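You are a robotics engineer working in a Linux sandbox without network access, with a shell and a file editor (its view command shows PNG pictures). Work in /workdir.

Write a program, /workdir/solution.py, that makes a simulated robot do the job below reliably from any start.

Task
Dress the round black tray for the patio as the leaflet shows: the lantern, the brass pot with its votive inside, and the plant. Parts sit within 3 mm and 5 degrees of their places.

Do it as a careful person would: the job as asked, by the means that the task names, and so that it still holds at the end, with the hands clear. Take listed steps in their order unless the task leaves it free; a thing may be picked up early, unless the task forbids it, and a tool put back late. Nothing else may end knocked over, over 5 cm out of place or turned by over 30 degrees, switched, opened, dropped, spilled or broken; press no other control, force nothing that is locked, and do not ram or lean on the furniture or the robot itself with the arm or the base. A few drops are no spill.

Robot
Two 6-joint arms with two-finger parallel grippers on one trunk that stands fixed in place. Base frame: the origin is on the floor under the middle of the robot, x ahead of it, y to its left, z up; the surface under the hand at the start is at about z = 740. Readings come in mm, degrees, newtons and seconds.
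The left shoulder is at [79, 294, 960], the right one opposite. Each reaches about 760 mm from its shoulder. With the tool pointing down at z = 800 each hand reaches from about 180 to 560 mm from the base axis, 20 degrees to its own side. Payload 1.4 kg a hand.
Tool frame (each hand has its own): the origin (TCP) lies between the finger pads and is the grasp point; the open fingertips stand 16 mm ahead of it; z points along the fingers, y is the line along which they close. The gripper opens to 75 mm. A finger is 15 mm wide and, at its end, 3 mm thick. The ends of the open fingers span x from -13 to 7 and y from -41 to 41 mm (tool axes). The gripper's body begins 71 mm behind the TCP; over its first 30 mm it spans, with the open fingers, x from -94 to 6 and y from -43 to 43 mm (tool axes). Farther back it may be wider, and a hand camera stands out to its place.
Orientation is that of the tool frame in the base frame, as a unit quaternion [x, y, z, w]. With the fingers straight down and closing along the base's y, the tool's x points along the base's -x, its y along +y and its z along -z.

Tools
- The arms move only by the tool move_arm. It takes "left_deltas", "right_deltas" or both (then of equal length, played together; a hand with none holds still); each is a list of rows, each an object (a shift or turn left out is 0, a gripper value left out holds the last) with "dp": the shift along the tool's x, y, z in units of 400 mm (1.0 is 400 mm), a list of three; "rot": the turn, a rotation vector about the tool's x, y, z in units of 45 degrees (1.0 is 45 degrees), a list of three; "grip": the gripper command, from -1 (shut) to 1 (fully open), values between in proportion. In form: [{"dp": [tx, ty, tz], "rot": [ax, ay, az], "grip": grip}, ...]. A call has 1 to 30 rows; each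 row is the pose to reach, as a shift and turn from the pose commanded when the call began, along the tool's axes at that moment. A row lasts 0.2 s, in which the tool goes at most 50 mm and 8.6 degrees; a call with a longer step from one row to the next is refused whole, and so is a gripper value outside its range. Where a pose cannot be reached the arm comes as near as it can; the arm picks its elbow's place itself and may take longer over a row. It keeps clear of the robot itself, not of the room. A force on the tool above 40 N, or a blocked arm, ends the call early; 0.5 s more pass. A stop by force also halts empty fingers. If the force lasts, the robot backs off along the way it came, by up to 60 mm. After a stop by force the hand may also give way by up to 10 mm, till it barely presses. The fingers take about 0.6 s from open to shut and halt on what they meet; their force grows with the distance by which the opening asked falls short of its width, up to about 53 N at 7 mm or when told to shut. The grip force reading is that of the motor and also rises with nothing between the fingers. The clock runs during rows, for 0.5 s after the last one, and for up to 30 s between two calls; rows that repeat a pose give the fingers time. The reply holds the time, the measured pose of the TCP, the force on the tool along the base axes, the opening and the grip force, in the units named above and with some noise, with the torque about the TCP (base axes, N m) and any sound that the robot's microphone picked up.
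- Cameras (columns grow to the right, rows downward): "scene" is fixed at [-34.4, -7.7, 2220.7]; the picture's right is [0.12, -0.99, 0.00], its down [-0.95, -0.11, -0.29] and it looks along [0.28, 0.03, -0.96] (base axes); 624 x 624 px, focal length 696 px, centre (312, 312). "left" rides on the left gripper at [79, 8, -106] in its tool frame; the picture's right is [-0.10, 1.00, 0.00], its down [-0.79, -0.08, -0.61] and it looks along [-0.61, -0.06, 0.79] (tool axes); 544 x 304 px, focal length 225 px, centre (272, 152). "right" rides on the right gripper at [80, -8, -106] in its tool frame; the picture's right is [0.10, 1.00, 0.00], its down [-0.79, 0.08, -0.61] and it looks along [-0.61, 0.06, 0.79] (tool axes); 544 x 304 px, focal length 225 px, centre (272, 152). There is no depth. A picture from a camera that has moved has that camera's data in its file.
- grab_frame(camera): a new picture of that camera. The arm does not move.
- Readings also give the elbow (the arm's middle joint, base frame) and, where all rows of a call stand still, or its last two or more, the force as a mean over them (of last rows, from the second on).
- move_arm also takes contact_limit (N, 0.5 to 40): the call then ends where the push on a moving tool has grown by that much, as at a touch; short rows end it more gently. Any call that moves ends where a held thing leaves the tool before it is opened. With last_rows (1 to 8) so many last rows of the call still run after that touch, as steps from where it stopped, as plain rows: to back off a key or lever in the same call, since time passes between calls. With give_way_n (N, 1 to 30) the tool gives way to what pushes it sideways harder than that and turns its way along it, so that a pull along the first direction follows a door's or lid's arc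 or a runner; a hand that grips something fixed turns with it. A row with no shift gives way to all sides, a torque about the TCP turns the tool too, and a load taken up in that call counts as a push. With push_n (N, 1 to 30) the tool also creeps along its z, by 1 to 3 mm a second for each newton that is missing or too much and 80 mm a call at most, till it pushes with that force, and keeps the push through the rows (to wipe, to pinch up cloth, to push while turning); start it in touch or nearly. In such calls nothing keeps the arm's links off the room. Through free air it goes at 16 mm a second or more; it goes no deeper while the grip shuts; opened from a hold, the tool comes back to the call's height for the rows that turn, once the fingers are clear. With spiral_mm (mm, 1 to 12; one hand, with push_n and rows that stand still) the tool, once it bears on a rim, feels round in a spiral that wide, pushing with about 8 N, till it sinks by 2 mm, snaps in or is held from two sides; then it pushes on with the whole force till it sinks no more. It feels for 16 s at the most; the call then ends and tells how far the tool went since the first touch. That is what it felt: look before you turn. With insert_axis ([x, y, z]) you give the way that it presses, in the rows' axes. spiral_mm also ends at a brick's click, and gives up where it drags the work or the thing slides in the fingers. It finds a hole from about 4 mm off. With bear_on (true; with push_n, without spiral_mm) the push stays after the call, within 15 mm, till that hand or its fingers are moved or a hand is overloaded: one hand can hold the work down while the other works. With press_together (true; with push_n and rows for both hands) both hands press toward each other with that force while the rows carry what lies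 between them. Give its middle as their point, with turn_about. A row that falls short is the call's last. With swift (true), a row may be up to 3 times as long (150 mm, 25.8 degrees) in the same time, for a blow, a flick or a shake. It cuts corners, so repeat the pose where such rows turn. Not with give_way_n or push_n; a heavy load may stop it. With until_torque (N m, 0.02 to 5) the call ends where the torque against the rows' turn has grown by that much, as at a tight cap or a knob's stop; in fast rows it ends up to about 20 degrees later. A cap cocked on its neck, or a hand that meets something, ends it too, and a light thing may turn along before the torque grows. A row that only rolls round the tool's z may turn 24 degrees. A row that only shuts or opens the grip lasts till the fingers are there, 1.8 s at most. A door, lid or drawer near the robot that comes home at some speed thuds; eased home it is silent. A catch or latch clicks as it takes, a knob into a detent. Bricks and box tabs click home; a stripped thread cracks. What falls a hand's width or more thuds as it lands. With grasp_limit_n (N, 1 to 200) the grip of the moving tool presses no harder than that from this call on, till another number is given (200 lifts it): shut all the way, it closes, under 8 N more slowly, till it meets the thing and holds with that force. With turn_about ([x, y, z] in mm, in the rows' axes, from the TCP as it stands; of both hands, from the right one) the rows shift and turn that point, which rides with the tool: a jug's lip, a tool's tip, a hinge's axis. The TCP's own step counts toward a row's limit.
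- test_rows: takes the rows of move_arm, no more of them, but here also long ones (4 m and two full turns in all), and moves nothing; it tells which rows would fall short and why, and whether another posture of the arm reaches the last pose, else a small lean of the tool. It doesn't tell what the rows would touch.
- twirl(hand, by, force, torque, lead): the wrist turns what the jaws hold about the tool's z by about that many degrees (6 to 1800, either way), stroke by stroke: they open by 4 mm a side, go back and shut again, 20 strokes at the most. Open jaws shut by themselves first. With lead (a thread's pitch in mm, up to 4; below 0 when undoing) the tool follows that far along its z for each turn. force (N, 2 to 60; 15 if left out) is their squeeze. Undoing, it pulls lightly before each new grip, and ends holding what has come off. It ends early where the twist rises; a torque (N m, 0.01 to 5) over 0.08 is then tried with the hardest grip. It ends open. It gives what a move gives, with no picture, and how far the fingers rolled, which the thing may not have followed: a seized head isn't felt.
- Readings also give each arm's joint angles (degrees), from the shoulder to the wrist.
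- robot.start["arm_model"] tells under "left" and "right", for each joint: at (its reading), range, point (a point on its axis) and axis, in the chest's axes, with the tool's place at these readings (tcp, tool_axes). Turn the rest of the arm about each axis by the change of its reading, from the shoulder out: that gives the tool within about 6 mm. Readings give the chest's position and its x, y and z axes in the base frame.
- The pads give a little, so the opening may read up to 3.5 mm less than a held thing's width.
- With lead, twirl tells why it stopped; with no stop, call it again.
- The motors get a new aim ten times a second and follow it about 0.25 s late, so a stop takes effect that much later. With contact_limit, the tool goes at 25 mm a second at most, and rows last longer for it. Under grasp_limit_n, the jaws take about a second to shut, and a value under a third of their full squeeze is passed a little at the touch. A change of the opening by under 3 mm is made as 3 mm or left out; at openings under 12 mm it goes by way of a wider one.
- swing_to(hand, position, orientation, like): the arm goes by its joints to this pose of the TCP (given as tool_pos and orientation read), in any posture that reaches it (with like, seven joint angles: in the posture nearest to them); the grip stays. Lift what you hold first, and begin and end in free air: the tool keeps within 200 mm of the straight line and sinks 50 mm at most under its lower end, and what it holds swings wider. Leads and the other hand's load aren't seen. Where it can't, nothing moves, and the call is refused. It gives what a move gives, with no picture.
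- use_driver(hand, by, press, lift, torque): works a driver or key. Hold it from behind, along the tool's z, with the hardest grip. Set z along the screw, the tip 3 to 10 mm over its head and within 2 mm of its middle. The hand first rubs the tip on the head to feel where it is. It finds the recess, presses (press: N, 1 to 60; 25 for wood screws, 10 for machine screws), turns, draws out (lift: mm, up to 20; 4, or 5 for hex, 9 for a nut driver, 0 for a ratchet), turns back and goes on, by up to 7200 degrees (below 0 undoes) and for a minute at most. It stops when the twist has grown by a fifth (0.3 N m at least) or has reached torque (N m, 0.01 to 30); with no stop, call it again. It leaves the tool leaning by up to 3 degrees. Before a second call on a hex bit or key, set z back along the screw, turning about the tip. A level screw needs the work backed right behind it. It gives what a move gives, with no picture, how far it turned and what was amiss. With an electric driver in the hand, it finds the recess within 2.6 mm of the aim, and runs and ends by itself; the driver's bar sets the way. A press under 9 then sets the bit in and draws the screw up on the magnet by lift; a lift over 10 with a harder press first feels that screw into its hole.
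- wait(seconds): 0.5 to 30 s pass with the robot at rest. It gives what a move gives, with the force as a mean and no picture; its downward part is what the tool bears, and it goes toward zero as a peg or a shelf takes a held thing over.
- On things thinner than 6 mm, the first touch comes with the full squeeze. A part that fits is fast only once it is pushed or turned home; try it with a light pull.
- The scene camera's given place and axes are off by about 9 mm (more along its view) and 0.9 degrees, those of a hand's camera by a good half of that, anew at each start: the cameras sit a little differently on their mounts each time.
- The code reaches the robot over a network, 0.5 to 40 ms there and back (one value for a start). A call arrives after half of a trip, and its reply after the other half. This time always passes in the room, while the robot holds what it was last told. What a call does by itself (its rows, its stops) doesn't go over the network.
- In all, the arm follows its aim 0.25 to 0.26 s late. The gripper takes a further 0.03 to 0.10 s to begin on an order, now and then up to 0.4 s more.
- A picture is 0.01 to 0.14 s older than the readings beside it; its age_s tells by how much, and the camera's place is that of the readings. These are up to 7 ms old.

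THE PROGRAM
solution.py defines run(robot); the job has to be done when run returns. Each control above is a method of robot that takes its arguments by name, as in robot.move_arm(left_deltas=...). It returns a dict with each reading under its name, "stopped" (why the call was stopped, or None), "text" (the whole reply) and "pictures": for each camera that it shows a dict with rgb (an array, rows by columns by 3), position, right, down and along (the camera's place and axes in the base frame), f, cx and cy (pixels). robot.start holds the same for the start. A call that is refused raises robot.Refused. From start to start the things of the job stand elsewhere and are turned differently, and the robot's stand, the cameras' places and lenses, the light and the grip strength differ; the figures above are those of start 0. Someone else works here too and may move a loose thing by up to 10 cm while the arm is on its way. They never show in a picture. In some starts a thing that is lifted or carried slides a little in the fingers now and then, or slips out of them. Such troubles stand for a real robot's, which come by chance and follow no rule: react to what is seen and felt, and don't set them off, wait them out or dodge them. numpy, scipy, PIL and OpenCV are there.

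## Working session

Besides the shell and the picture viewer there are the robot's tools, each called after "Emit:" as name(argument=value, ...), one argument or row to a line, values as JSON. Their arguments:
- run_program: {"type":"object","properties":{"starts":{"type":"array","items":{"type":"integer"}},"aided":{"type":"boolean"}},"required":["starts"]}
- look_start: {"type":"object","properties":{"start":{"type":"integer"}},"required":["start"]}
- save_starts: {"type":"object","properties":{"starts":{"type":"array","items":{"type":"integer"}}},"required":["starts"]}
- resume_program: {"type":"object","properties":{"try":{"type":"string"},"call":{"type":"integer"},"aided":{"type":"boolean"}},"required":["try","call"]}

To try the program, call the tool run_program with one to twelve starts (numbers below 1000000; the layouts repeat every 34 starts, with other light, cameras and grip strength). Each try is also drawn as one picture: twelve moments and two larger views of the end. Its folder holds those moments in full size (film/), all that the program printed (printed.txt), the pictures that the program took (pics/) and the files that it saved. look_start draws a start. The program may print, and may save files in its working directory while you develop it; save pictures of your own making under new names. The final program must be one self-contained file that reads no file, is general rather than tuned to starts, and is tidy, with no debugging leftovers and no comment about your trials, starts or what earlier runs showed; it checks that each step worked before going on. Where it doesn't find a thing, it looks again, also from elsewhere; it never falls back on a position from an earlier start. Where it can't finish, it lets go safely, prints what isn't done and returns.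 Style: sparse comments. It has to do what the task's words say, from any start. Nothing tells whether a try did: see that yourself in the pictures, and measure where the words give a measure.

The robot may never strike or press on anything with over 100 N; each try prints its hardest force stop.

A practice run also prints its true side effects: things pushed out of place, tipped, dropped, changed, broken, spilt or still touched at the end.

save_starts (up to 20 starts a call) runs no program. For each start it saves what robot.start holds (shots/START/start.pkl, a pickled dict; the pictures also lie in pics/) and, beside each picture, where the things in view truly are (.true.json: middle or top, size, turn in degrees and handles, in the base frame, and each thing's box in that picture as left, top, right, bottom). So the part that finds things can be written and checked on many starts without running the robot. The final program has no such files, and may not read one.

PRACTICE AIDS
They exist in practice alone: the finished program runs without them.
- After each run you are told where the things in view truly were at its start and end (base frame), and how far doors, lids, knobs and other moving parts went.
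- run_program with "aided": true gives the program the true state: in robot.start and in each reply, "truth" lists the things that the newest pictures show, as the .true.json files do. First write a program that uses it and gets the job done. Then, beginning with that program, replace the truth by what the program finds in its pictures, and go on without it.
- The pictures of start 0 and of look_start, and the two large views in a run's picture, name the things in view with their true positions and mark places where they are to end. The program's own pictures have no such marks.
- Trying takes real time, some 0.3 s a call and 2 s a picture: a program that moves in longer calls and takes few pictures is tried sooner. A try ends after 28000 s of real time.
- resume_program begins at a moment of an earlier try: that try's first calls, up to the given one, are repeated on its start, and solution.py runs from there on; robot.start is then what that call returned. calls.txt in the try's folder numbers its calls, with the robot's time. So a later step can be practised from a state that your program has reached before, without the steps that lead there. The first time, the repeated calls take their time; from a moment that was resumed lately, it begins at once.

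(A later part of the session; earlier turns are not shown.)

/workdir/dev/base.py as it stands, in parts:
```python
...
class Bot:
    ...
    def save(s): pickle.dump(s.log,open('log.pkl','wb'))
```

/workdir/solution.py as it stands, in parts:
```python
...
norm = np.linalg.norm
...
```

Emit:
run_program(
  starts=[622,623,624,625,626,627,628,629,630,631],
)

```text
start 622: the program ran to its end; ended at 1102 s after 601 calls; force stops 0; side effects: none; picture: runs/051_start622/film.png
truly, at the start (base frame, mm): round tray middle [464.0, -11.0, 750.0], turned -89.0 degrees; lantern base middle [399.0, 237.0, 754.0], turned 2.0 degrees; battery candle middle [571.0, 282.0, 785.0], turned 38.0 degrees; lattice sleeve middle [503.0, 423.0, 815.0], turned 55.0 degrees; lantern lid middle [336.0, 417.0, 761.0], turned -6.0 degrees; brass pot middle [307.0, -270.0, 771.0], turned -93.0 degrees; scented votive middle [579.0, 199.0, 762.0], turned -105.0 degrees; pot lid middle [363.0, -401.0, 762.0], turned -88.0 degrees; round planter middle [478.0, -264.0, 789.0], turned -91.0 degrees; boxwood sprig middle [765.0, -230.0, 762.0], turned 105.0 degrees; boxwood sprig middle [649.0, -483.0, 762.0], turned 104.0 degrees; boxwood sprig middle [637.0, -265.0, 762.0], turned -155.0 degrees; boxwood sprig middle [375.0, -508.0, 762.0], turned -63.0 degrees; face panel middle [380.0, -670.0, 756.0], turned -90.0 degrees; panel rest middle [380.0, -670.0, 746.0], turned -90.0 degrees; sprig block middle [510.0, -410.0, 760.0], turned -90.0 degrees
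truly, at the end (base frame, mm): round tray middle [464.0, -11.0, 750.0], turned -89.0 degrees; lantern base middle [533.0, 38.0, 759.0], turned -18.0 degrees; battery candle middle [534.0, 38.0, 797.0], turned 14.0 degrees; lattice sleeve middle [532.0, 39.0, 827.0], turned 48.0 degrees; lantern lid middle [533.0, 38.0, 916.0], turned -56.0 degrees; brass pot middle [387.0, 24.0, 776.0], turned -59.0 degrees; pot lid middle [387.0, 25.0, 822.0], turned -28.0 degrees; round planter middle [473.0, -96.0, 794.0], turned -90.0 degrees; boxwood sprig middle [449.0, -120.0, 858.0], turned 157.0 degrees; boxwood sprig middle [448.0, -72.0, 858.0], turned 128.0 degrees; boxwood sprig middle [499.0, -71.0, 858.0], turned 129.0 degrees; boxwood sprig middle [498.0, -120.0, 858.0], turned 139.0 degrees; face panel middle [380.0, -670.0, 756.0], turned -90.0 degrees; panel rest middle [380.0, -670.0, 746.0], turned -90.0 degrees; time plate middle [420.0, 645.0, 758.0], turned -90.0 degrees
The tray is dressed.

start 623: the program ran to its end; ended at 1192 s after 642 calls; force stops 0; side effects: none; picture: runs/051_start623/film.png
truly, at the start (base frame, mm): round tray middle [359.0, -62.0, 750.0], turned -88.0 degrees; lantern base middle [237.0, 196.0, 754.0], turned -93.0 degrees; battery candle middle [434.0, 166.0, 785.0], turned -3.0 degrees; lattice sleeve middle [512.0, 330.0, 815.0], turned 87.0 degrees; lantern lid middle [341.0, 339.0, 761.0], turned -13.0 degrees; brass pot middle [270.0, -310.0, 771.0], turned -177.0 degrees; scented votive middle [514.0, 151.0, 762.0], turned -72.0 degrees; pot lid middle [242.0, -459.0, 762.0], turned -5.0 degrees; round planter middle [405.0, -310.0, 789.0], turned -90.0 degrees; boxwood sprig middle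 [503.0, -260.0, 762.0], turned 17.0 degrees; boxwood sprig middle [738.0, -259.0, 762.0], turned -55.0 degrees; boxwood sprig middle [575.0, -555.0, 762.0], turned -171.0 degrees; boxwood sprig middle [466.0, -558.0, 762.0], turned 64.0 degrees; sprig block middle [410.0, -460.0, 760.0], turned -90.0 degrees; face panel middle [280.0, -720.0, 756.0], turned -90.0 degrees; panel rest middle [280.0, -720.0, 746.0], turned -90.0 degrees
truly, at the end (base frame, mm): round tray middle [359.0, -62.0, 750.0], turned -88.0 degrees; lantern base middle [429.0, -13.0, 759.0], turned -82.0 degrees; lattice sleeve middle [429.0, -14.0, 827.0], turned 38.0 degrees; lantern lid middle [428.0, -14.0, 916.0], turned -63.0 degrees; brass pot middle [282.0, -26.0, 776.0], turned -127.0 degrees; pot lid middle [282.0, -25.0, 822.0], turned 105.0 degrees; round planter middle [366.0, -147.0, 794.0], turned -90.0 degrees; boxwood sprig middle [392.0, -121.0, 858.0], turned 90.0 degrees; boxwood sprig middle [342.0, -170.0, 858.0], turned 75.0 degrees; boxwood sprig middle [389.0, -170.0, 858.0], turned -176.0 degrees; boxwood sprig middle [343.0, -120.0, 858.0], turned 93.0 degrees; face panel middle [280.0, -720.0, 756.0], turned -90.0 degrees; panel rest middle [280.0, -720.0, 746.0], turned -90.0 degrees; sprig block middle [410.0, -460.0, 760.0], turned -90.0 degrees
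The tray is dressed.

start 624: the program ran to its end; ended at 1841 s after 1031 calls; force stops 0; side effects: none; picture: runs/051_start624/film.png
truly, at the start (base frame, mm): round tray middle [439.0, 155.0, 750.0], turned -86.0 degrees; lantern base middle [363.0, 412.0, 754.0], turned -98.0 degrees; battery candle middle [638.0, 526.0, 785.0], turned 162.0 degrees; lattice sleeve middle [517.0, 521.0, 815.0], turned 81.0 degrees; lantern lid middle [326.0, 563.0, 761.0], turned -76.0 degrees; brass pot middle [325.0, -109.0, 771.0], turned 111.0 degrees; scented votive middle [553.0, 369.0, 762.0], turned -59.0 degrees; pot lid middle [311.0, -250.0, 762.0], turned 85.0 degrees; round planter middle [491.0, -116.0, 789.0], turned -101.0 degrees; boxwood sprig middle [699.0, -191.0, 762.0], turned -112.0 degrees; boxwood sprig middle [377.0, -375.0, 762.0], turned 69.0 degrees; boxwood sprig middle [423.0, -280.0, 762.0], turned 169.0 degrees; boxwood sprig middle [712.0, -95.0, 762.0], turned -81.0 degrees; face panel middle [380.0, -520.0, 756.0], turned -90.0 degrees; panel rest middle [380.0, -520.0, 746.0], turned -90.0 degrees; sprig block middle [510.0, -260.0, 760.0], turned -90.0 degrees
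truly, at the end (base frame, mm): round tray middle [439.0, 155.0, 750.0], turned -86.0 degrees; lantern base middle [507.0, 203.0, 759.0], turned -128.0 degrees; lattice sleeve middle [508.0, 203.0, 827.0], turned 34.0 degrees; lantern lid middle [508.0, 203.0, 916.0], turned -136.0 degrees; brass pot middle [361.0, 191.0, 776.0], turned 150.0 degrees; pot lid middle [361.0, 192.0, 822.0], turned 117.0 degrees; round planter middle [447.0, 69.0, 794.0], turned -90.0 degrees; boxwood sprig middle [423.0, 94.0, 858.0], turned 127.0 degrees; boxwood sprig middle [471.0, 45.0, 858.0], turned 166.0 degrees; boxwood sprig middle [472.0, 94.0, 858.0], turned 136.0 degrees; boxwood sprig middle [422.0, 45.0, 858.0], turned 115.0 degrees; face panel middle [380.0, -520.0, 756.0], turned -90.0 degrees; panel rest middle [380.0, -520.0, 746.0], turned -90.0 degrees
The tray is dressed.

start 625: the program ran to its end; ended at 1507 s after 777 calls; force stops 0; side effects: none; picture: runs/051_start625/film.png
truly, at the start (base frame, mm): round tray middle [389.0, 90.0, 750.0], turned -97.0 degrees; lantern base middle [288.0, 352.0, 754.0], turned -93.0 degrees; battery candle middle [407.0, 317.0, 785.0], turned -124.0 degrees; lattice sleeve middle [528.0, 412.0, 815.0], turned 17.0 degrees; lantern lid middle [338.0, 507.0, 761.0], turned 27.0 degrees; brass pot middle [282.0, -158.0, 771.0], turned -90.0 degrees; scented votive middle [599.0, 519.0, 762.0], turned 94.0 degrees; pot lid middle [313.0, -382.0, 762.0], turned 172.0 degrees; round planter middle [455.0, -160.0, 789.0], turned -90.0 degrees; boxwood sprig middle [624.0, -167.0, 762.0], turned 118.0 degrees; boxwood sprig middle [416.0, -230.0, 779.0], turned -107.0 degrees; boxwood sprig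 middle [630.0, -297.0, 762.0], turned 177.0 degrees; boxwood sprig middle [558.0, -374.0, 762.0], turned -3.0 degrees; face panel middle [330.0, -570.0, 756.0], turned -90.0 degrees; panel rest middle [330.0, -570.0, 746.0], turned -90.0 degrees; sprig block middle [460.0, -310.0, 760.0], turned -90.0 degrees
truly, at the end (base frame, mm): round tray middle [389.0, 90.0, 750.0], turned -97.0 degrees; lantern base middle [458.0, 139.0, 759.0], turned -133.0 degrees; lattice sleeve middle [457.0, 140.0, 827.0], turned -19.0 degrees; lantern lid middle [457.0, 140.0, 916.0], turned -33.0 degrees; brass pot middle [311.0, 125.0, 776.0], turned -52.0 degrees; pot lid middle [310.0, 125.0, 822.0], turned -110.0 degrees; round planter middle [397.0, 5.0, 794.0], turned -89.0 degrees; boxwood sprig middle [375.0, -17.0, 858.0], turned 144.0 degrees; boxwood sprig middle [422.0, -19.0, 858.0], turned -35.0 degrees; boxwood sprig middle [370.0, 30.0, 858.0], turned 126.0 degrees; boxwood sprig middle [422.0, 30.0, 858.0], turned 114.0 degrees; face panel middle [330.0, -570.0, 756.0], turned -90.0 degrees; panel rest middle [330.0, -570.0, 746.0], turned -90.0 degrees; time plate middle [370.0, 745.0, 758.0], turned -90.0 degrees; letterbox hatch middle [470.0, -570.0, 753.0], turned -90.0 degrees
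The tray is dressed.

start 626: the program ran to its end; ended at 1257 s after 716 calls; force stops 0; side effects: none; picture: runs/051_start626/film.png
truly, at the start (base frame, mm): round tray middle [414.0, 1.0, 750.0], turned -2.0 degrees; lantern base middle [285.0, 253.0, 754.0], turned -88.0 degrees; battery candle middle [407.0, 310.0, 785.0], turned 27.0 degrees; lattice sleeve middle [619.0, 394.0, 815.0], turned -24.0 degrees; lantern lid middle [255.0, 411.0, 761.0], turned -89.0 degrees; brass pot middle [310.0, -253.0, 771.0], turned -82.0 degrees; scented votive middle [453.0, 223.0, 762.0], turned 149.0 degrees; pot lid middle [293.0, -404.0, 762.0], turned -95.0 degrees; round planter middle [463.0, -254.0, 789.0], turned -96.0 degrees; boxwood sprig middle [356.0, -513.0, 762.0], turned 91.0 degrees; boxwood sprig middle [703.0, -391.0, 763.0], turned 59.0 degrees; boxwood sprig middle [749.0, -158.0, 763.0], turned 152.0 degrees; boxwood sprig middle [733.0, -255.0, 762.0], turned -29.0 degrees; face panel middle [330.0, -670.0, 756.0], turned -90.0 degrees; panel rest middle [330.0, -670.0, 746.0], turned -90.0 degrees; sprig block middle [431.0, -399.0, 760.0], turned -96.0 degrees
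truly, at the end (base frame, mm): round tray middle [414.0, 1.0, 750.0], turned -2.0 degrees; lantern base middle [485.0, 49.0, 759.0], turned -78.0 degrees; battery candle middle [484.0, 50.0, 797.0], turned -5.0 degrees; lattice sleeve middle [484.0, 49.0, 827.0], turned -61.0 degrees; lantern lid middle [484.0, 49.0, 916.0], turned -179.0 degrees; brass pot middle [336.0, 37.0, 776.0], turned -41.0 degrees; pot lid middle [336.0, 35.0, 822.0], turned -13.0 degrees; round planter middle [422.0, -85.0, 794.0], turned -90.0 degrees; boxwood sprig middle [447.0, -60.0, 858.0], turned 143.0 degrees; boxwood sprig middle [447.0, -109.0, 858.0], turned -36.0 degrees; boxwood sprig middle [399.0, -109.0, 858.0], turned -64.0 degrees; boxwood sprig middle [397.0, -60.0, 858.0], turned 64.0 degrees; face panel middle [330.0, -670.0, 756.0], turned -90.0 degrees; panel rest middle [330.0, -670.0, 746.0], turned -90.0 degrees; time plate middle [370.0, 645.0, 758.0], turned -90.0 degrees; sprig block middle [431.0, -399.0, 760.0], turned -96.0 degrees
The tray is dressed.

start 627: the program ran to its end; ended at 1191 s after 662 calls; force stops 0; side effects: none; picture: runs/051_start627/film.png
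truly, at the start (base frame, mm): round tray middle [367.0, 38.0, 750.0], turned -93.0 degrees; lantern base middle [241.0, 297.0, 754.0], turned -92.0 degrees; battery candle middle [364.0, 468.0, 785.0], turned -162.0 degrees; lattice sleeve middle [467.0, 365.0, 815.0], turned -177.0 degrees; lantern lid middle [253.0, 464.0, 761.0], turned 8.0 degrees; brass pot middle [261.0, -212.0, 771.0], turned -105.0 degrees; scented votive middle [358.0, 275.0, 762.0], turned -89.0 degrees; pot lid middle [233.0, -349.0, 762.0], turned -2.0 degrees; round planter middle [405.0, -210.0, 789.0], turned -90.0 degrees; boxwood sprig middle [253.0, -466.0, 762.0], turned -132.0 degrees; boxwood sprig middle [639.0, -348.0, 762.0], turned 27.0 degrees; boxwood sprig middle [514.0, -265.0, 762.0], turned -36.0 degrees; boxwood sprig middle [414.0, -444.0, 762.0], turned -74.0 degrees; sprig block middle [410.0, -360.0, 760.0], turned -90.0 degrees; tray leaflet middle [692.0, 58.0, 873.0], turned -92.0 degrees
truly, at the end (base frame, mm): round tray middle [367.0, 38.0, 750.0], turned -93.0 degrees; lantern base middle [437.0, 85.0, 759.0], turned -93.0 degrees; battery candle middle [436.0, 85.0, 797.0], turned 140.0 degrees; lattice sleeve middle [437.0, 85.0, 827.0], turned 148.0 degrees; lantern lid middle [436.0, 86.0, 916.0], turned -72.0 degrees; brass pot middle [289.0, 75.0, 776.0], turned -101.0 degrees; pot lid middle [290.0, 74.0, 822.0], turned 118.0 degrees; round planter middle [374.0, -47.0, 794.0], turned -90.0 degrees; boxwood sprig middle [399.0, -70.0, 858.0], turned 143.0 degrees; boxwood sprig middle [350.0, -22.0, 858.0], turned 66.0 degrees; boxwood sprig middle [398.0, -22.0, 858.0], turned 108.0 degrees; boxwood sprig middle [350.0, -70.0, 858.0],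 turned 160.0 degrees; face panel middle [280.0, -620.0, 756.0], turned -90.0 degrees; panel rest middle [280.0, -620.0, 746.0], turned -90.0 degrees; time plate middle [320.0, 695.0, 758.0], turned -90.0 degrees; day plate middle [385.0, 670.0, 758.0], turned -90.0 degrees
The tray is dressed.

start 628: the program ran to its end; ended at 1163 s after 618 calls; force stops 0; side effects: none; picture: runs/051_start628/film.png
truly, at the start (base frame, mm): round tray middle [445.0, 45.0, 750.0], turned -90.0 degrees; lantern base middle [358.0, 300.0, 754.0], turned -80.0 degrees; battery candle middle [493.0, 255.0, 785.0], turned -51.0 degrees; lattice sleeve middle [643.0, 415.0, 815.0], turned -31.0 degrees; lantern lid middle [336.0, 447.0, 761.0], turned -7.0 degrees; brass pot middle [331.0, -191.0, 771.0], turned -92.0 degrees; scented votive middle [490.0, 343.0, 762.0], turned -117.0 degrees; pot lid middle [340.0, -366.0, 762.0], turned -3.0 degrees; round planter middle [499.0, -215.0, 789.0], turned -96.0 degrees; boxwood sprig middle [525.0, -385.0, 803.0], turned -29.0 degrees; boxwood sprig middle [653.0, -201.0, 762.0], turned -143.0 degrees; boxwood sprig middle [629.0, -466.0, 762.0], turned -89.0 degrees; boxwood sprig middle [649.0, -318.0, 762.0], turned 53.0 degrees; face panel middle [380.0, -620.0, 756.0], turned -90.0 degrees; panel rest middle [380.0, -620.0, 746.0], turned -90.0 degrees; sprig block middle [510.0, -360.0, 760.0], turned -90.0 degrees
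truly, at the end (base frame, mm): round tray middle [445.0, 45.0, 750.0], turned -90.0 degrees; lantern base middle [514.0, 94.0, 759.0], turned -110.0 degrees; battery candle middle [513.0, 94.0, 797.0], turned -67.0 degrees; lattice sleeve middle [514.0, 94.0, 827.0], turned -55.0 degrees; lantern lid middle [514.0, 94.0, 916.0], turned -57.0 degrees; brass pot middle [367.0, 80.0, 776.0], turned -62.0 degrees; pot lid middle [367.0, 80.0, 822.0], turned 57.0 degrees; round planter middle [453.0, -40.0, 794.0], turned -90.0 degrees; boxwood sprig middle [478.0, -64.0, 858.0], turned -49.0 degrees; boxwood sprig middle [478.0, -15.0, 858.0], turned 150.0 degrees; boxwood sprig middle [429.0, -64.0, 858.0], turned 126.0 degrees; boxwood sprig middle [429.0, -16.0, 858.0], turned 116.0 degrees; face panel middle [380.0, -620.0, 756.0], turned -90.0 degrees; panel rest middle [380.0, -620.0, 746.0], turned -90.0 degrees; time plate middle [420.0, 695.0, 758.0], turned -90.0 degrees
The tray is dressed.

start 629: the program ran to its end; ended at 1227 s after 687 calls; force stops 0; side effects: none; picture: runs/051_start629/film.png
truly, at the start (base frame, mm): round tray middle [362.0, 92.0, 750.0], turned 2.0 degrees; lantern base middle [285.0, 334.0, 754.0], turned -90.0 degrees; battery candle middle [468.0, 586.0, 785.0], turned 78.0 degrees; lattice sleeve middle [491.0, 465.0, 815.0], turned 18.0 degrees; lantern lid middle [291.0, 482.0, 761.0], turned -76.0 degrees; brass pot middle [233.0, -153.0, 771.0], turned -94.0 degrees; scented votive middle [393.0, 323.0, 762.0], turned -91.0 degrees; pot lid middle [252.0, -383.0, 762.0], turned -54.0 degrees; round planter middle [405.0, -160.0, 789.0], turned -90.0 degrees; boxwood sprig middle [304.0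, -263.0, 762.0], turned -71.0 degrees; boxwood sprig middle [558.0, -167.0, 762.0], turned -112.0 degrees; boxwood sprig middle [474.0, -402.0, 762.0], turned -91.0 degrees; boxwood sprig middle [548.0, -307.0, 762.0], turned -168.0 degrees; face panel middle [280.0, -570.0, 756.0], turned -90.0 degrees; panel rest middle [280.0, -570.0, 746.0], turned -90.0 degrees; sprig block middle [410.0, -310.0, 760.0], turned -90.0 degrees
truly, at the end (base frame, mm): round tray middle [362.0, 92.0, 750.0], turned 2.0 degrees; lantern base middle [431.0, 140.0, 759.0], turned -140.0 degrees; lattice sleeve middle [432.0, 140.0, 827.0], turned -28.0 degrees; lantern lid middle [431.0, 140.0, 916.0], turned -136.0 degrees; brass pot middle [285.0, 128.0, 776.0], turned -74.0 degrees; pot lid middle [284.0, 128.0, 822.0], turned 59.0 degrees; round planter middle [369.0, 7.0, 794.0], turned -90.0 degrees; boxwood sprig middle [393.0, -17.0, 858.0], turned 175.0 degrees; boxwood sprig middle [342.0, 31.0, 858.0], turned 126.0 degrees; boxwood sprig middle [342.0, -19.0, 858.0], turned 126.0 degrees; boxwood sprig middle [394.0, 32.0, 858.0], turned 149.0 degrees; face panel middle [280.0, -570.0, 756.0], turned -90.0 degrees; panel rest middle [280.0, -570.0, 746.0], turned -90.0 degrees; time plate middle [320.0, 745.0, 758.0], turned -90.0 degrees; letterbox hatch middle [420.0, -570.0, 753.0], turned -90.0 degrees; day plate middle [385.0, 720.0, 758.0], turned -90.0 degrees
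The tray is dressed.

start 630: the program ran to its end; ended at 1219 s after 657 calls; force stops 0; side effects: none; picture: runs/051_start630/film.png
truly, at the start (base frame, mm): round tray middle [434.0, 48.0, 750.0], turned -179.0 degrees; lantern base middle [312.0, 295.0, 754.0], turned -93.0 degrees; battery candle middle [489.0, 313.0, 785.0], turned 87.0 degrees; lattice sleeve middle [526.0, 472.0, 815.0], turned 143.0 degrees; lantern lid middle [293.0, 465.0, 761.0], turned -9.0 degrees; brass pot middle [293.0, -237.0, 771.0], turned 178.0 degrees; scented votive middle [587.0, 312.0, 762.0], turned -59.0 degrees; pot lid middle [330.0, -366.0, 762.0], turned -179.0 degrees; round planter middle [439.0, -212.0, 789.0], turned -11.0 degrees; boxwood sprig middle [336.0, -465.0, 762.0], turned -62.0 degrees; boxwood sprig middle [429.0, -453.0, 762.0], turned 46.0 degrees; boxwood sprig middle [591.0, -205.0, 762.0], turned -177.0 degrees; boxwood sprig middle [587.0, -333.0, 763.0], turned -65.0 degrees; face panel middle [330.0, -620.0, 756.0], turned -90.0 degrees; panel rest middle [330.0, -620.0, 746.0], turned -90.0 degrees; letterbox hatch middle [470.0, -620.0, 753.0], turned -90.0 degrees
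truly, at the end (base frame, mm): round tray middle [434.0, 48.0, 750.0], turned -179.0 degrees; lantern base middle [504.0, 97.0, 759.0], turned -120.0 degrees; lattice sleeve middle [504.0, 97.0, 827.0], turned 96.0 degrees; lantern lid middle [505.0, 97.0, 916.0], turned 5.0 degrees; brass pot middle [357.0, 84.0, 776.0], turned -162.0 degrees; pot lid middle [357.0, 84.0, 822.0], turned -109.0 degrees; round planter middle [441.0, -37.0, 794.0], turned 0.0 degrees; boxwood sprig middle [466.0, -64.0, 858.0], turned 177.0 degrees; boxwood sprig middle [416.0, -61.0, 858.0], turned 87.0 degrees; boxwood sprig middle [467.0, -12.0, 858.0], turned 150.0 degrees; boxwood sprig middle [418.0, -11.0, 858.0], turned 85.0 degrees; face panel middle [330.0, -620.0, 756.0], turned -90.0 degrees; panel rest middle [330.0, -620.0, 746.0], turned -90.0 degrees; time plate middle [370.0, 695.0, 758.0], turned -90.0 degrees; day plate middle [435.0, 670.0, 758.0], turned -90.0 degrees
The tray is dressed.

start 631: the program ran to its end; ended at 1564 s after 887 calls; force stops 0; side effects: none; picture: runs/051_start631/film.png
truly, at the start (base frame, mm): round tray middle [376.0, 137.0, 750.0], turned -88.0 degrees; lantern base middle [227.0, 402.0, 754.0], turned -90.0 degrees; battery candle middle [364.0, 399.0, 785.0], turned 84.0 degrees; lattice sleeve middle [416.0, 578.0, 815.0], turned 101.0 degrees; lantern lid middle [233.0, 547.0, 761.0], turned 87.0 degrees; brass pot middle [226.0, -106.0, 771.0], turned -89.0 degrees; scented votive middle [444.0, 401.0, 762.0], turned -76.0 degrees; pot lid middle [251.0, -259.0, 762.0], turned -99.0 degrees; round planter middle [405.0, -110.0, 789.0], turned -90.0 degrees; boxwood sprig middle [531.0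, -283.0, 763.0], turned -30.0 degrees; boxwood sprig middle [438.0, -219.0, 815.0], turned -94.0 degrees; boxwood sprig middle [624.0, -121.0, 762.0], turned 125.0 degrees; boxwood sprig middle [434.0, -372.0, 763.0], turned -86.0 degrees; face panel middle [280.0, -520.0, 756.0], turned -90.0 degrees; panel rest middle [280.0, -520.0, 746.0], turned -90.0 degrees; letterbox hatch middle [420.0, -520.0, 753.0], turned -90.0 degrees
truly, at the end (base frame, mm): round tray middle [376.0, 137.0, 750.0], turned -88.0 degrees; lantern base middle [445.0, 185.0, 759.0], turned -180.0 degrees; battery candle middle [446.0, 185.0, 797.0], turned 51.0 degrees; lattice sleeve middle [446.0, 185.0, 827.0], turned 41.0 degrees; lantern lid middle [445.0, 185.0, 916.0], turned 127.0 degrees; brass pot middle [299.0, 174.0, 776.0], turned -49.0 degrees; pot lid middle [299.0, 174.0, 822.0], turned -74.0 degrees; round planter middle [382.0, 53.0, 794.0], turned -90.0 degrees; boxwood sprig middle [407.0, 78.0, 858.0], turned 96.0 degrees; boxwood sprig middle [359.0, 30.0, 858.0], turned -53.0 degrees; boxwood sprig middle [358.0, 78.0, 858.0], turned 94.0 degrees; boxwood sprig middle [407.0, 29.0, 858.0], turned 111.0 degrees; face panel middle [280.0, -520.0, 756.0], turned -90.0 degrees; panel rest middle [280.0, -520.0, 746.0], turned -90.0 degrees; letterbox hatch middle [420.0, -520.0, 753.0], turned -90.0 degrees; day plate middle [385.0, 770.0, 758.0], turned -90.0 degrees
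The tray is dressed.
```

```bash
cd /workdir && cmp solution.py tmp/solution_051.py && cat > t150c.py <<'EOF'
import numpy as np
D={
622:dict(tray=(464,-11),base=(533,38),candle=(534,38),sleeve=(532,39),llid=(533,38),pot=(387,24),plid=(387,25),planter=(473,-96,-90),s=[(449,-120),(448,-72),(499,-71),(498,-120)]),
623:dict(tray=(359,-62),base=(429,-13),sleeve=(429,-14),llid=(428,-14),pot=(282,-26),plid=(282,-25),planter=(366,-147,-90),s=[(392,-121),(342,-170),(389,-170),(343,-120)]),
624:dict(tray=(439,155),base=(507,203),sleeve=(508,203),llid=(508,203),pot=(361,191),plid=(361,192),planter=(447,69,-90),s=[(423,94),(471,45),(472,94),(422,45)]),
625:dict(tray=(389,90),base=(458,139),sleeve=(457,140),llid=(457,140),pot=(311,125),plid=(310,125),planter=(397,5,-89),s=[(375,-17),(422,-19),(370,30),(422,30)]),
626:dict(tray=(414,1),base=(485,49),candle=(484,50),sleeve=(484,49),llid=(484,49),pot=(336,37),plid=(336,35),planter=(422,-85,-90),s=[(447,-60),(447,-109),(399,-109),(397,-60)]),
627:dict(tray=(367,38),base=(437,85),candle=(436,85),sleeve=(437,85),llid=(436,86),pot=(289,75),plid=(290,74),planter=(374,-47,-90),s=[(399,-70),(350,-22),(398,-22),(350,-70)]),
628:dict(tray=(445,45),base=(514,94),candle=(513,94),sleeve=(514,94),llid=(514,94),pot=(367,80),plid=(367,80),planter=(453,-40,-90),s=[(478,-64),(478,-15),(429,-64),(429,-16)]),
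629:dict(tray=(362,92),base=(431,140),sleeve=(432,140),llid=(431,140),pot=(285,128),plid=(284,128),planter=(369,7,-90),s=[(393,-17),(342,31),(342,-19),(394,32)]),
630:dict(tray=(434,48),base=(504,97),sleeve=(504,97),llid=(505,97),pot=(357,84),plid=(357,84),planter=(441,-37,0),s=[(466,-64),(416,-61),(467,-12),(418,-11)]),
631:dict(tray=(376,137),base=(445,185),candle=(446,185),sleeve=(446,185),llid=(445,185),pot=(299,174),plid=(299,174),planter=(382,53,-90),s=[(407,78),(359,30),(358,78),(407,29)]),
}
P=dict(planter=(7.7,-84.7),pot=(-76.7,35.8),plid=(-76.7,35.8),base=(69.9,48.3),candle=(69.9,48.3),sleeve=(69.9,48.3),llid=(69.9,48.3))
for n,d in D.items():
    t=np.array(d['tray'],float)
    out=[f"{k} {np.linalg.norm(np.array(d[k][:2])-t-P[k]):.1f}" for k in P if k in d]
    c=np.array(d['planter'][:2],float); a=np.radians((d['planter'][2]+45)%90-45)
    R=np.array([[np.cos(a),-np.sin(a)],[np.sin(a),np.cos(a)]])
    H=np.array([(x,y) for x in(-24.5,24.5) for y in(-24.5,24.5)])
    own=[np.linalg.norm(c+H@R.T-s,axis=1).min() for s in d['s']]
    ab=[np.linalg.norm(t+P['planter']+H-s,axis=1).min() for s in d['s']]
    print(n,*out,'| sprigs vs planter',np.round(own,1),'vs tray',np.round(ab,1))
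EOF
python t150c.py; cat t157.py | head -40
```

```text
622 planter 1.3 pot 0.9 plid 0.4 base 1.1 candle 0.7 sleeve 2.5 llid 1.1 | sprigs vs planter [0.7 0.7 1.6 0.7] vs tray [1.8 1.1 2.8 1.8]
623 planter 0.8 pot 0.4 plid 1.2 base 0.7 sleeve 0.3 llid 0.9 | sprigs vs planter [2.1 1.6 2.1 2.9] vs tray [1.4 1.2 2.5 2.3]
624 planter 1.3 pot 1.3 plid 1.8 base 1.9 sleeve 0.9 llid 0.9 | sprigs vs planter [0.7 0.7 0.7 0.7] vs tray [1.1 0.8 1.1 0.8]
625 planter 0.4 pot 1.5 plid 2.4 base 1.1 sleeve 2.5 llid 2.5 | sprigs vs planter [3.6 0.1 2.3 0.9] vs tray [3.6 0.8 2.2 0.8]
626 planter 1.3 pot 1.3 plid 2.2 base 1.1 candle 0.7 sleeve 0.3 llid 0.3 | sprigs vs planter [0.7 0.7 1.6 0.7] vs tray [1.1 1.1 2.  0.8]
627 planter 0.8 pot 1.8 plid 0.4 base 1.3 candle 1.6 sleeve 1.3 llid 0.9 | sprigs vs planter [1.6 0.7 0.7 1.6] vs tray [1.2 0.3 1.2 1.2]
628 planter 0.4 pot 1.5 plid 1.5 base 1.1 candle 2.0 sleeve 1.1 llid 1.1 | sprigs vs planter [0.7 0.7 0.7 0.7] vs tray [0.8 0.8 0.8 1.1]
629 planter 0.8 pot 0.4 plid 1.3 base 0.9 sleeve 0.3 llid 0.9 | sprigs vs planter [0.7 2.5 2.9 0.7] vs tray [1.2 3.3 3.7 0.3]
630 planter 0.8 pot 0.4 plid 0.4 base 0.7 sleeve 0.7 llid 1.3 | sprigs vs planter [2.5 0.7 1.6 2.1] vs tray [2.8 1.2 0.8 1.4]
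631 planter 1.8 pot 1.2 plid 1.2 base 0.9 candle 0.3 sleeve 0.3 llid 0.9 | sprigs vs planter [0.7 2.1 0.7 0.7] vs tray [1.7 2.2 1.7 1.7]
# hidden parts: last pictures that show the votive in the pot and the candle in the lantern.  run start:trayx,trayy ...
import sys,glob,json,numpy as np,cv2
from PIL import Image,ImageDraw
run=sys.argv[1];items=[a.split(':') for a in sys.argv[2:]];S=150
sheet=Image.new('RGB',(S*len(items),S*4))
def proj(j,p):
    d=np.array(p)-j['position'];z=d@j['along']
    return np.array([j['cx']+j['f']*(d@j['right'])/z,j['cy']+j['f']*(d@j['down'])/z]),z,-d[2]/np.linalg.norm(d)
for col,(n,xy) in enumerate(items):
    t=np.array(xy.split(','),float);best={'v':[],'c':[]}
    for f in sorted(glob.glob(f'runs/{run}_start{n}/pics/*.json'),key=lambda f:int(f.split('/')[-1].split('_')[0])):
        if 'scene' in f: continue
        j=json.load(open(f));im=None
        for k,p,R in (('v',[*(t+(-76.7,35.8)),790],45),('c',[*(t+(69.9,48.3)),825],60)):
            u,z,up=proj(j,p)
            if not(60<z<480 and 15<u[0]<529 and 15<u[1]<289): continue
            if im is None: im=Image.open(f[:-4]+'png').convert('RGB')
            r=j['f']*R*1.4/z;c=im.crop((*(u-r).astype(int),*(u+r).astype(int))).resize((S,S),Image.LANCZOS)
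            h=cv2.cvtColor(np.array(c),cv2.COLOR_RGB2HSV)[35:-35,35:-35].astype(int)
            m=((h[...,0]<9)|(h[...,0]>165))&(h[...,1]>40)&(h[...,1]<150)&(h[...,2]>50) if k=='v' else (h[...,0]>14)&(h[...,0]<30)&(h[...,1]>45)&(h[...,1]<115)&(h[...,2]>90)
            best[k].append((int(f.split('/')[-1].split('_')[0]),m.mean(),up,c))
    v=[x for x in best['v'] if x[1]>.03 and x[2]>.6]
    last=v[-1][0] if v else 9999
    c=[x for x in best['c'] if x[0]<=last+40 and x[1]>.08]
    cs=sorted(c,key=lambda x:-x[1])[:1]+[x for x in c if x[2]>.8][-1:]
    for row,x in [*enumerate([v[len(v)//2],v[-1]] if v else []),*enumerate(cs,2)]:
        ImageDraw.Draw(x[3]).text((2,2),f'{n} {x[0]}',fill=(255,255,0));sheet.paste(x[3],(col*S,row*S))
sheet.save('tmp/sheet.png')
```

```bash
cd /workdir && OMP_NUM_THREADS=1 python t157.py 051 622:464,-11 623:359,-62 624:439,155 625:389,90 626:414,1 627:367,38 628:445,45 629:362,92 630:434,48 631:376,137 | tail -30; for s in 622 623 624 625 626 627 628 629 630 631; do echo "$s: $(cat runs/051_start$s/printed.txt | tr '\n' '|' | cut -c1-200)"; done
```

```text
622: The tray is dressed.|
623: The tray is dressed.|
624: The tray is dressed.|
625: The tray is dressed.|
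626: The tray is dressed.|
627: The tray is dressed.|
628: The tray is dressed.|
629: The tray is dressed.|
630: The tray is dressed.|
631: The tray is dressed.|
```

View /workdir/tmp/sheet.png

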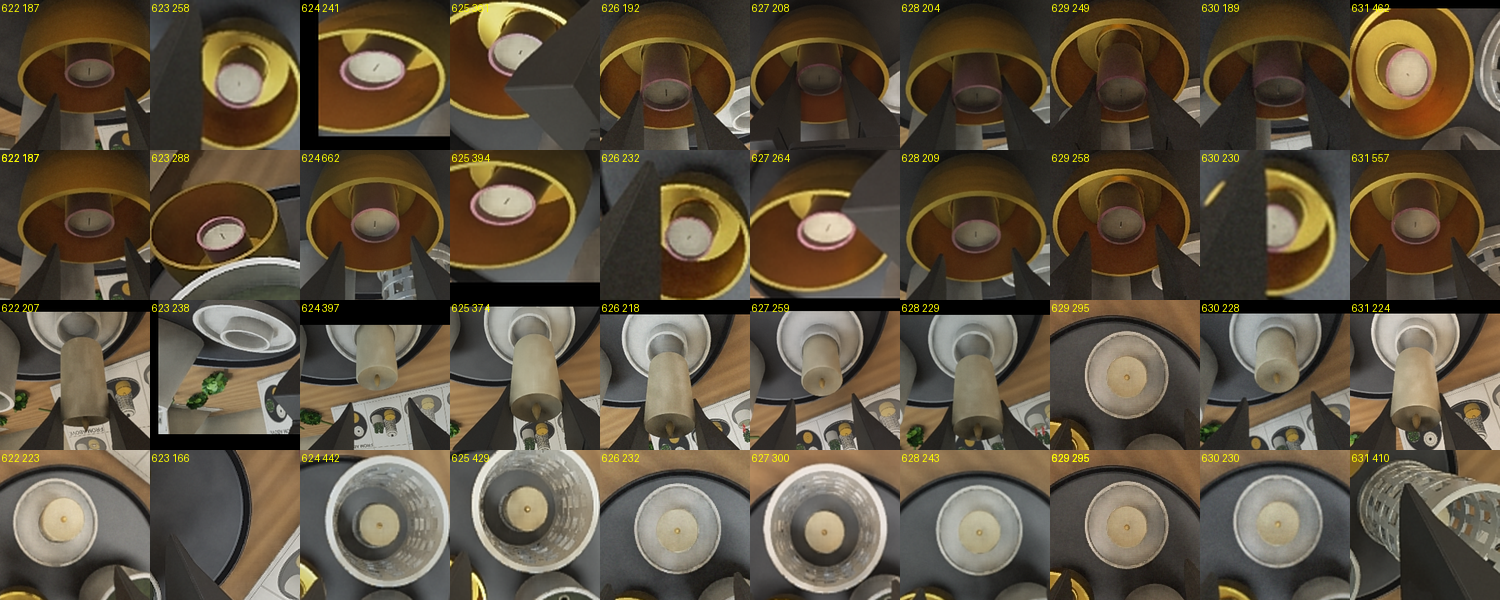

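View /workdir/runs/051_start625/film.png

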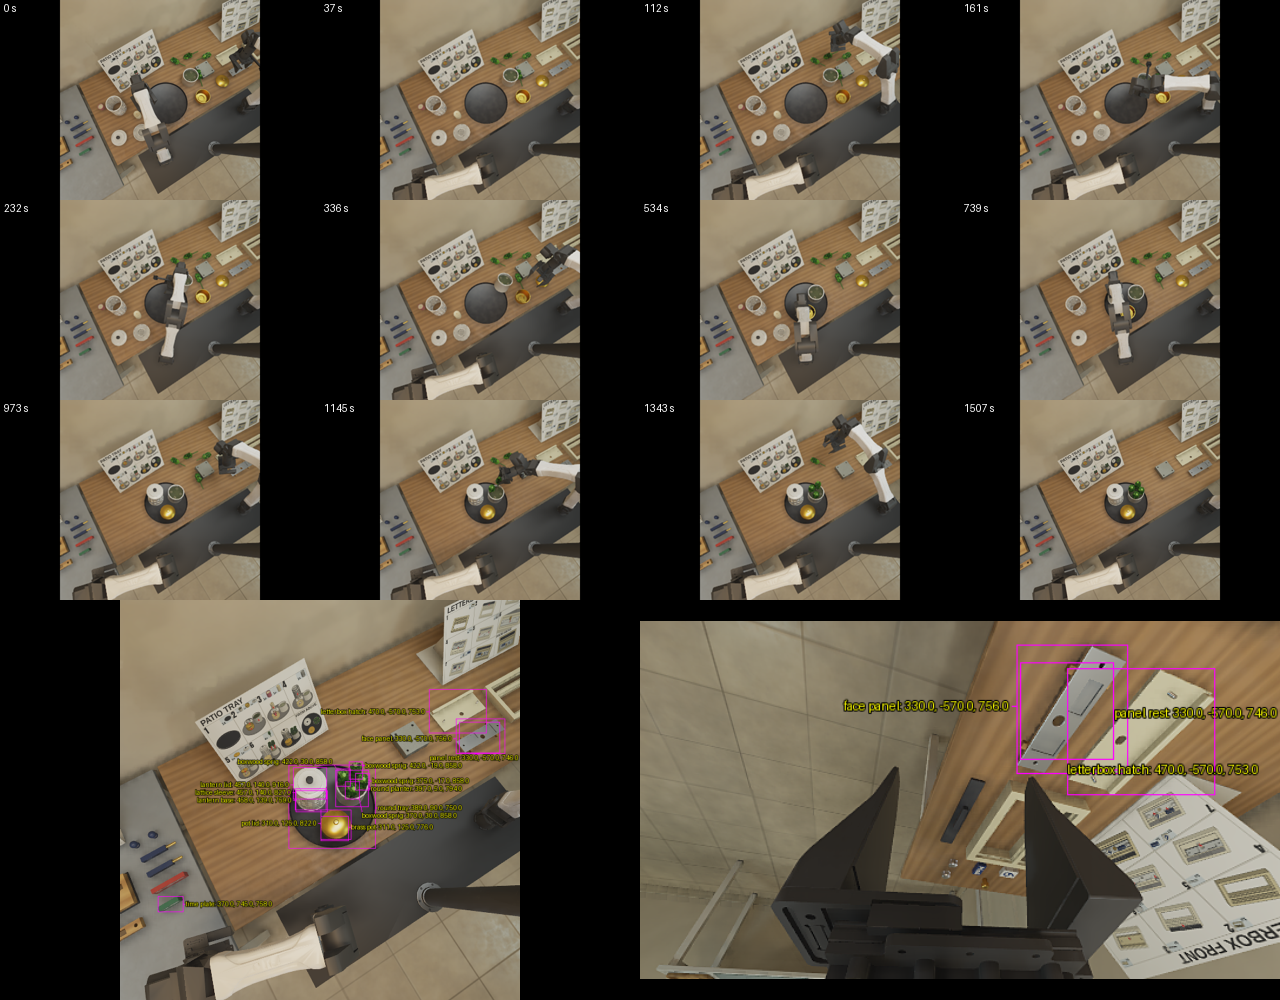

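```bash
cd /workdir && cat t158.py | head -20; OMP_NUM_THREADS=1 python t158.py 051_start623 359,-62 c 255 400 | tail -3; ls runs/051_start625/film; awk '$2>130 && $2<420' runs/051_start625/calls.txt | head -5; head -3 runs/051_start625/calls.txt | cut -c1-200
```

```text
# crops about the pot (v) or lantern (c) in a range of pictures:  run_start trayx,trayy v|c from to
import sys,glob,json,numpy as np
from PIL import Image,ImageDraw
t=np.array(sys.argv[2].split(','),float);k=sys.argv[3];a,b=map(int,sys.argv[4:6]);S=150;out=[]
p,R=([*(t+(-76.7,35.8)),790],45) if k=='v' else ([*(t+(69.9,48.3)),825],60)
for f in sorted(glob.glob(f'runs/{sys.argv[1]}/pics/*.json'),key=lambda f:int(f.split('/')[-1].split('_')[0])):
    n=int(f.split('/')[-1].split('_')[0])
    if 'scene' in f or not a<=n<=b: continue
    j=json.load(open(f));d=np.array(p)-j['position'];z=d@j['along'];u=np.array([j['cx']+j['f']*(d@j['right'])/z,j['cy']+j['f']*(d@j['down'])/z])
    if not(60<z<480 and 15<u[0]<529 and 15<u[1]<289): continue
    r=j['f']*R*1.4/z;c=Image.open(f[:-4]+'png').convert('RGB').crop((*(u-r).astype(int),*(u+r).astype(int))).resize((S,S),Image.LANCZOS)
    ImageDraw.Draw(c).text((2,2),f'{k} {n}',fill=(255,255,0));out.append(c)
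out=[out[i] for i in np.unique(np.linspace(0,len(out)-1,10).round().astype(int))]
sheet=Image.new('RGB',(S*10,S))
for i,c in enumerate(out): sheet.paste(c,(i*S,0))
if '+' in sys.argv:
    old=Image.open('tmp/sheet.png');new=Image.new('RGB',(S*10,old.height+S));new.paste(old);new.paste(sheet,(0,old.height));sheet=new
sheet.save('tmp/sheet.png')
00_0s.png
01_37s.png
02_112s.png
03_161s.png
04_232s.png
05_336s.png
06_534s.png
07_739s.png
08_973s.png
09_1145s.png
10_1343s.png
11_1507s.png
52 134.0 s move_arm
53 134.0 s grab_frame
54 136.5 s move_arm
55 136.6 s grab_frame
56 138.9 s move_arm
1 4.2 s move_arm
2 6.8 s move_arm
3 6.8 s grab_frame
```

View /workdir/tmp/sheet.png

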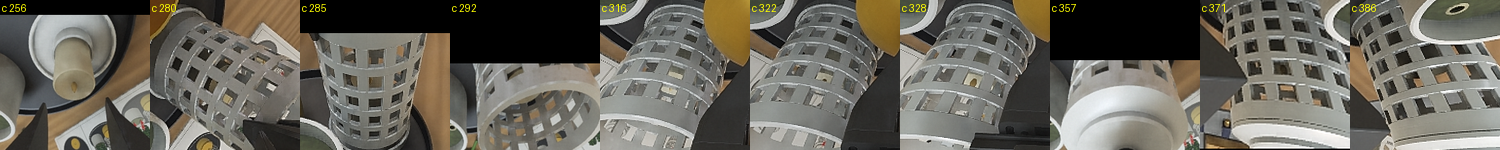

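```bash
cd /workdir && python - <<'EOF'
from PIL import Image
ims=[Image.open(f'runs/051_start625/film/{n}.png') for n in('03_161s','04_232s','05_336s')]
print(ims[0].size)
w,h=ims[0].size
s=Image.new('RGB',(500*3,500))
for i,im in enumerate(ims): s.paste(im.crop((int(w*.35),int(h*.2),int(w*.85),int(h*.7))).resize((500,500),Image.LANCZOS),(i*500,0))
s.save('tmp/f625.png')
EOF
```

```text
(640, 400)
```

View /workdir/tmp/f625.png

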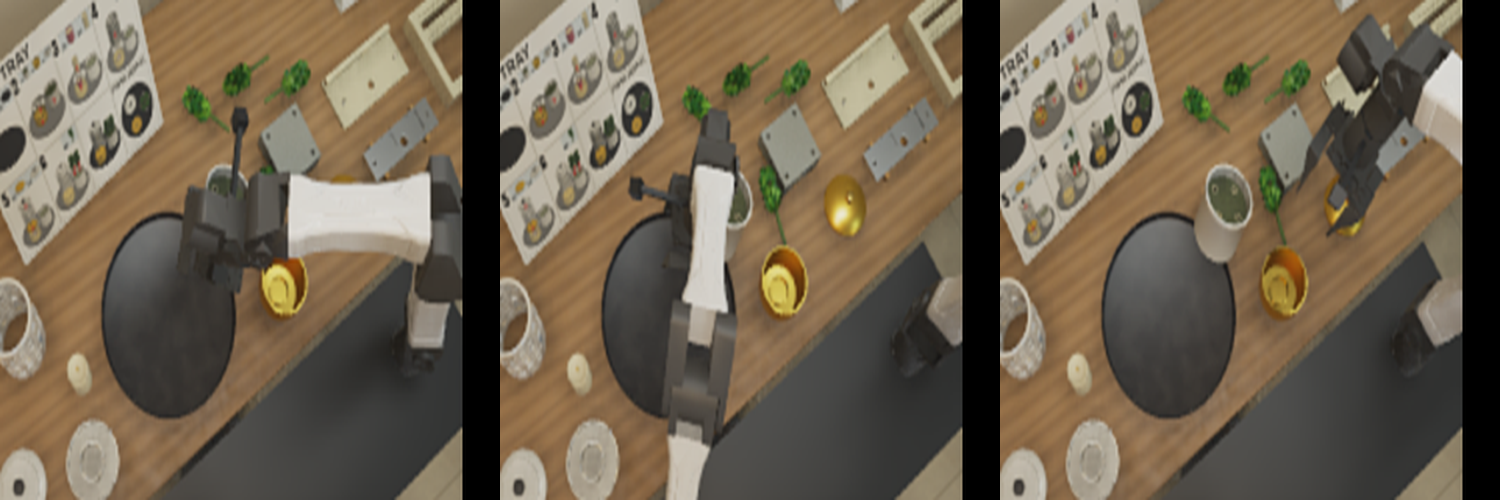

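```bash
cd /workdir && cat src/h_sprigs.py
```

```text
# ---------------------------------------------------------------- sprigs

FINGERTIP = np.array([-4.5, 0, 16])


class Gardener(Hands):
    """Sprigs are planted with a slanted grip on their leaves, while the other hand watches."""

    def holes(self):
        """The planter's holes as seats, the farthest first."""
        seats = [Seat(self.planter, hole - [0, 0, SPRIG_DEPTH], SPRIG_DEPTH, SPRIG_DEPTH + 22) for hole in HOLES]
        return sorted(seats, key=lambda seat: -seat.spot() @ [2, 1, 0])

    def lookouts(self, arm, tool, mouth):
        """Readings for the other arm to watch a hole from, from two sides if there is room."""
        watcher, now = self.other(arm), arm.q
        probes = mouth + np.array([[0, 0, 2], [0, 0, 14], [0, 0, 30]])
        arm.q = arm.solve(self.aim(arm, tool, mouth + [0, 0, 3]))
        posts = [list(itertools.islice(self.viewpoints(watcher, probes, 175, 48, bearing * RAD, row=70), 4)) for bearing in (60, 200, 135)]
        arm.q = now
        return [some for some in posts if some]

    def plant(self, arm, seat):
        """Sets the held sprig into a hole. It is let go only once it has gone well in."""
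        sprig, watcher = arm.held, self.other(arm)
        for tool in self.approaches(arm, seat):
            if posts := self.lookouts(arm, tool, seat.spot() + [0, 0, SPRIG_DEPTH]):
                break
        else:
            raise Trouble('the hole cannot be watched')

        def move(height, aside=0.):
            above = sprig.spot()[Z] - seat.spot()[Z] - SPRIG_DEPTH
            touching = min(height, above) < 2
            if touching and height > max(above, 0):
                arm.glide(shift(z=height + 2 - above) @ arm.tool(), touching=True)
            goal = self.aim(arm, tool, seat.spot() + aside + [0, 0, SPRIG_DEPTH + height])
            dbg('turned', norm(gap(goal, tool)[3:]) / RAD)
            if norm(gap(goal, tool)[3:]) > 14 * RAD:
                raise Trouble('the sprig has turned in the fingers')
            arm.glide(goal, touching=height < 2)
            if touching:
                self.planter.loosen((.2, .2, 0), (0, 0, .2))
            self.check_load(arm, .15, .7 + touching, self.planter, eye=watcher)
            beside, above = seat.miss(sprig)
            return beside, above - SPRIG_DEPTH

        def enters(depth):
            beside, above = move(-depth)
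            return beside < 2.5 and above < 4 - depth

        def take_bearings(mm, degrees):
            self.check_load(arm, mm, degrees, self.planter)
            seen = 0
            for some in posts:
                try:
                    self.go_to_any(watcher, some)
                except Trouble:
                    continue
                self.check_load(arm, 0, 0, self.planter, eye=watcher)
                seat.miss(sprig)  # dbg
                seen += 1
            if not seen:
                raise Trouble('the hole cannot be watched')
            posts.reverse()

        aside = 7 * unit((seat.spot() - self.planter.spot()) * [1, 1, 0])
        self.go(arm, arm.solve(self.aim(arm, tool, seat.spot() + aside + [0, 0, SPRIG_DEPTH + 32])))
        take_bearings(1, 3)
        move(16, aside)
        for attempt in range(6):
            if attempt > 1:
                move(24)
                take_bearings(1.5, 4)
            move(10)
            for more in (0, .2, .4, .6):
                if (beside := move(6)[0]) < 1 + more:
                    break
            if beside < 2.2 + .2 * attempt and enters(9) and enters(21):
                break
        else:
            raise Trouble('the sprig does not go into its hole')
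        self.leave_upright(arm, seat, self.aim(arm, tool, seat.spot()))
        view = self.look(watcher, self.planter, sprig)
        self.park(watcher)
        return view

    def leave_upright(self, arm, seat, tool):
        """A sprig may tip to any side in its hole. So it is let go leaning toward the hand, and then nudged upright."""
        sprig, ahead, drift = arm.held, unit(tool[:3, 2] * [1, 1, 0]), np.zeros(3)

        def fork(depth):
            """The tool pose in which the half-shut fingertips are this deep in the leaves of an upright sprig."""
            return pose(tool[:3, :3], seat.spot() + [0, 0, 108] + (depth - 16) * ahead) @ shift(*-FINGERTIP)

        pivot = seat.spot() + [0, 0, SPRIG_DEPTH / 2]
        with contextlib.suppress(Trouble):
            arm.glide(pose(turn(3.3 * RAD * np.cross(ahead, UP)), pivot) @ shift(*-pivot - [0, 0, .5]) @ tool, touching=True)
        sprig.hand_to(None)
        dbg('release', 50)
        arm.grip(arm.hold.width + 13)
        arm.hold = None
        self.socket(sprig, seat.spot())
        arm.glide(fork(-14), 4.)
        arm.grip(32)
        self.look(arm, self.planter)
        for depth in -3.5, -1.1, -.2, .3, .5:
            arm.glide(shift(*-drift) @ fork(depth))
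            self.look(arm, self.planter)
            off = gap(arm.tool() @ shift(*FINGERTIP), fork(depth) @ shift(*FINGERTIP))[:3]
            dbg('nudge', depth, off @ np.c_[ahead, np.cross(UP, ahead), UP] + [depth, 0, 0])
            if depth + off @ ahead > -.4:
                break
            drift += .6 * np.clip(off, -2.5, 2.5)
        arm.send([arm.command] * 3, 44)  # half-shut fingers would drag the leaves back with them
        arm.glide(arm.tool() @ shift(z=-25), 4.)

    def shows_planted(self, sprig, views):
        """Whether a sprig shows in its hole: in these pictures, or else in closer ones."""
        if any(self.leafy(view, sprig) for view in views):
            return True
        self.park(self.left)
        for slant in 5, 25, 40:
            self.view_from(self.right, sprig.spot() + [0, 0, LEAVES], 210, slant, through=self.sprigs)
            if self.leafy(self.look(self.right, self.planter), sprig):
                return True
        return False
```

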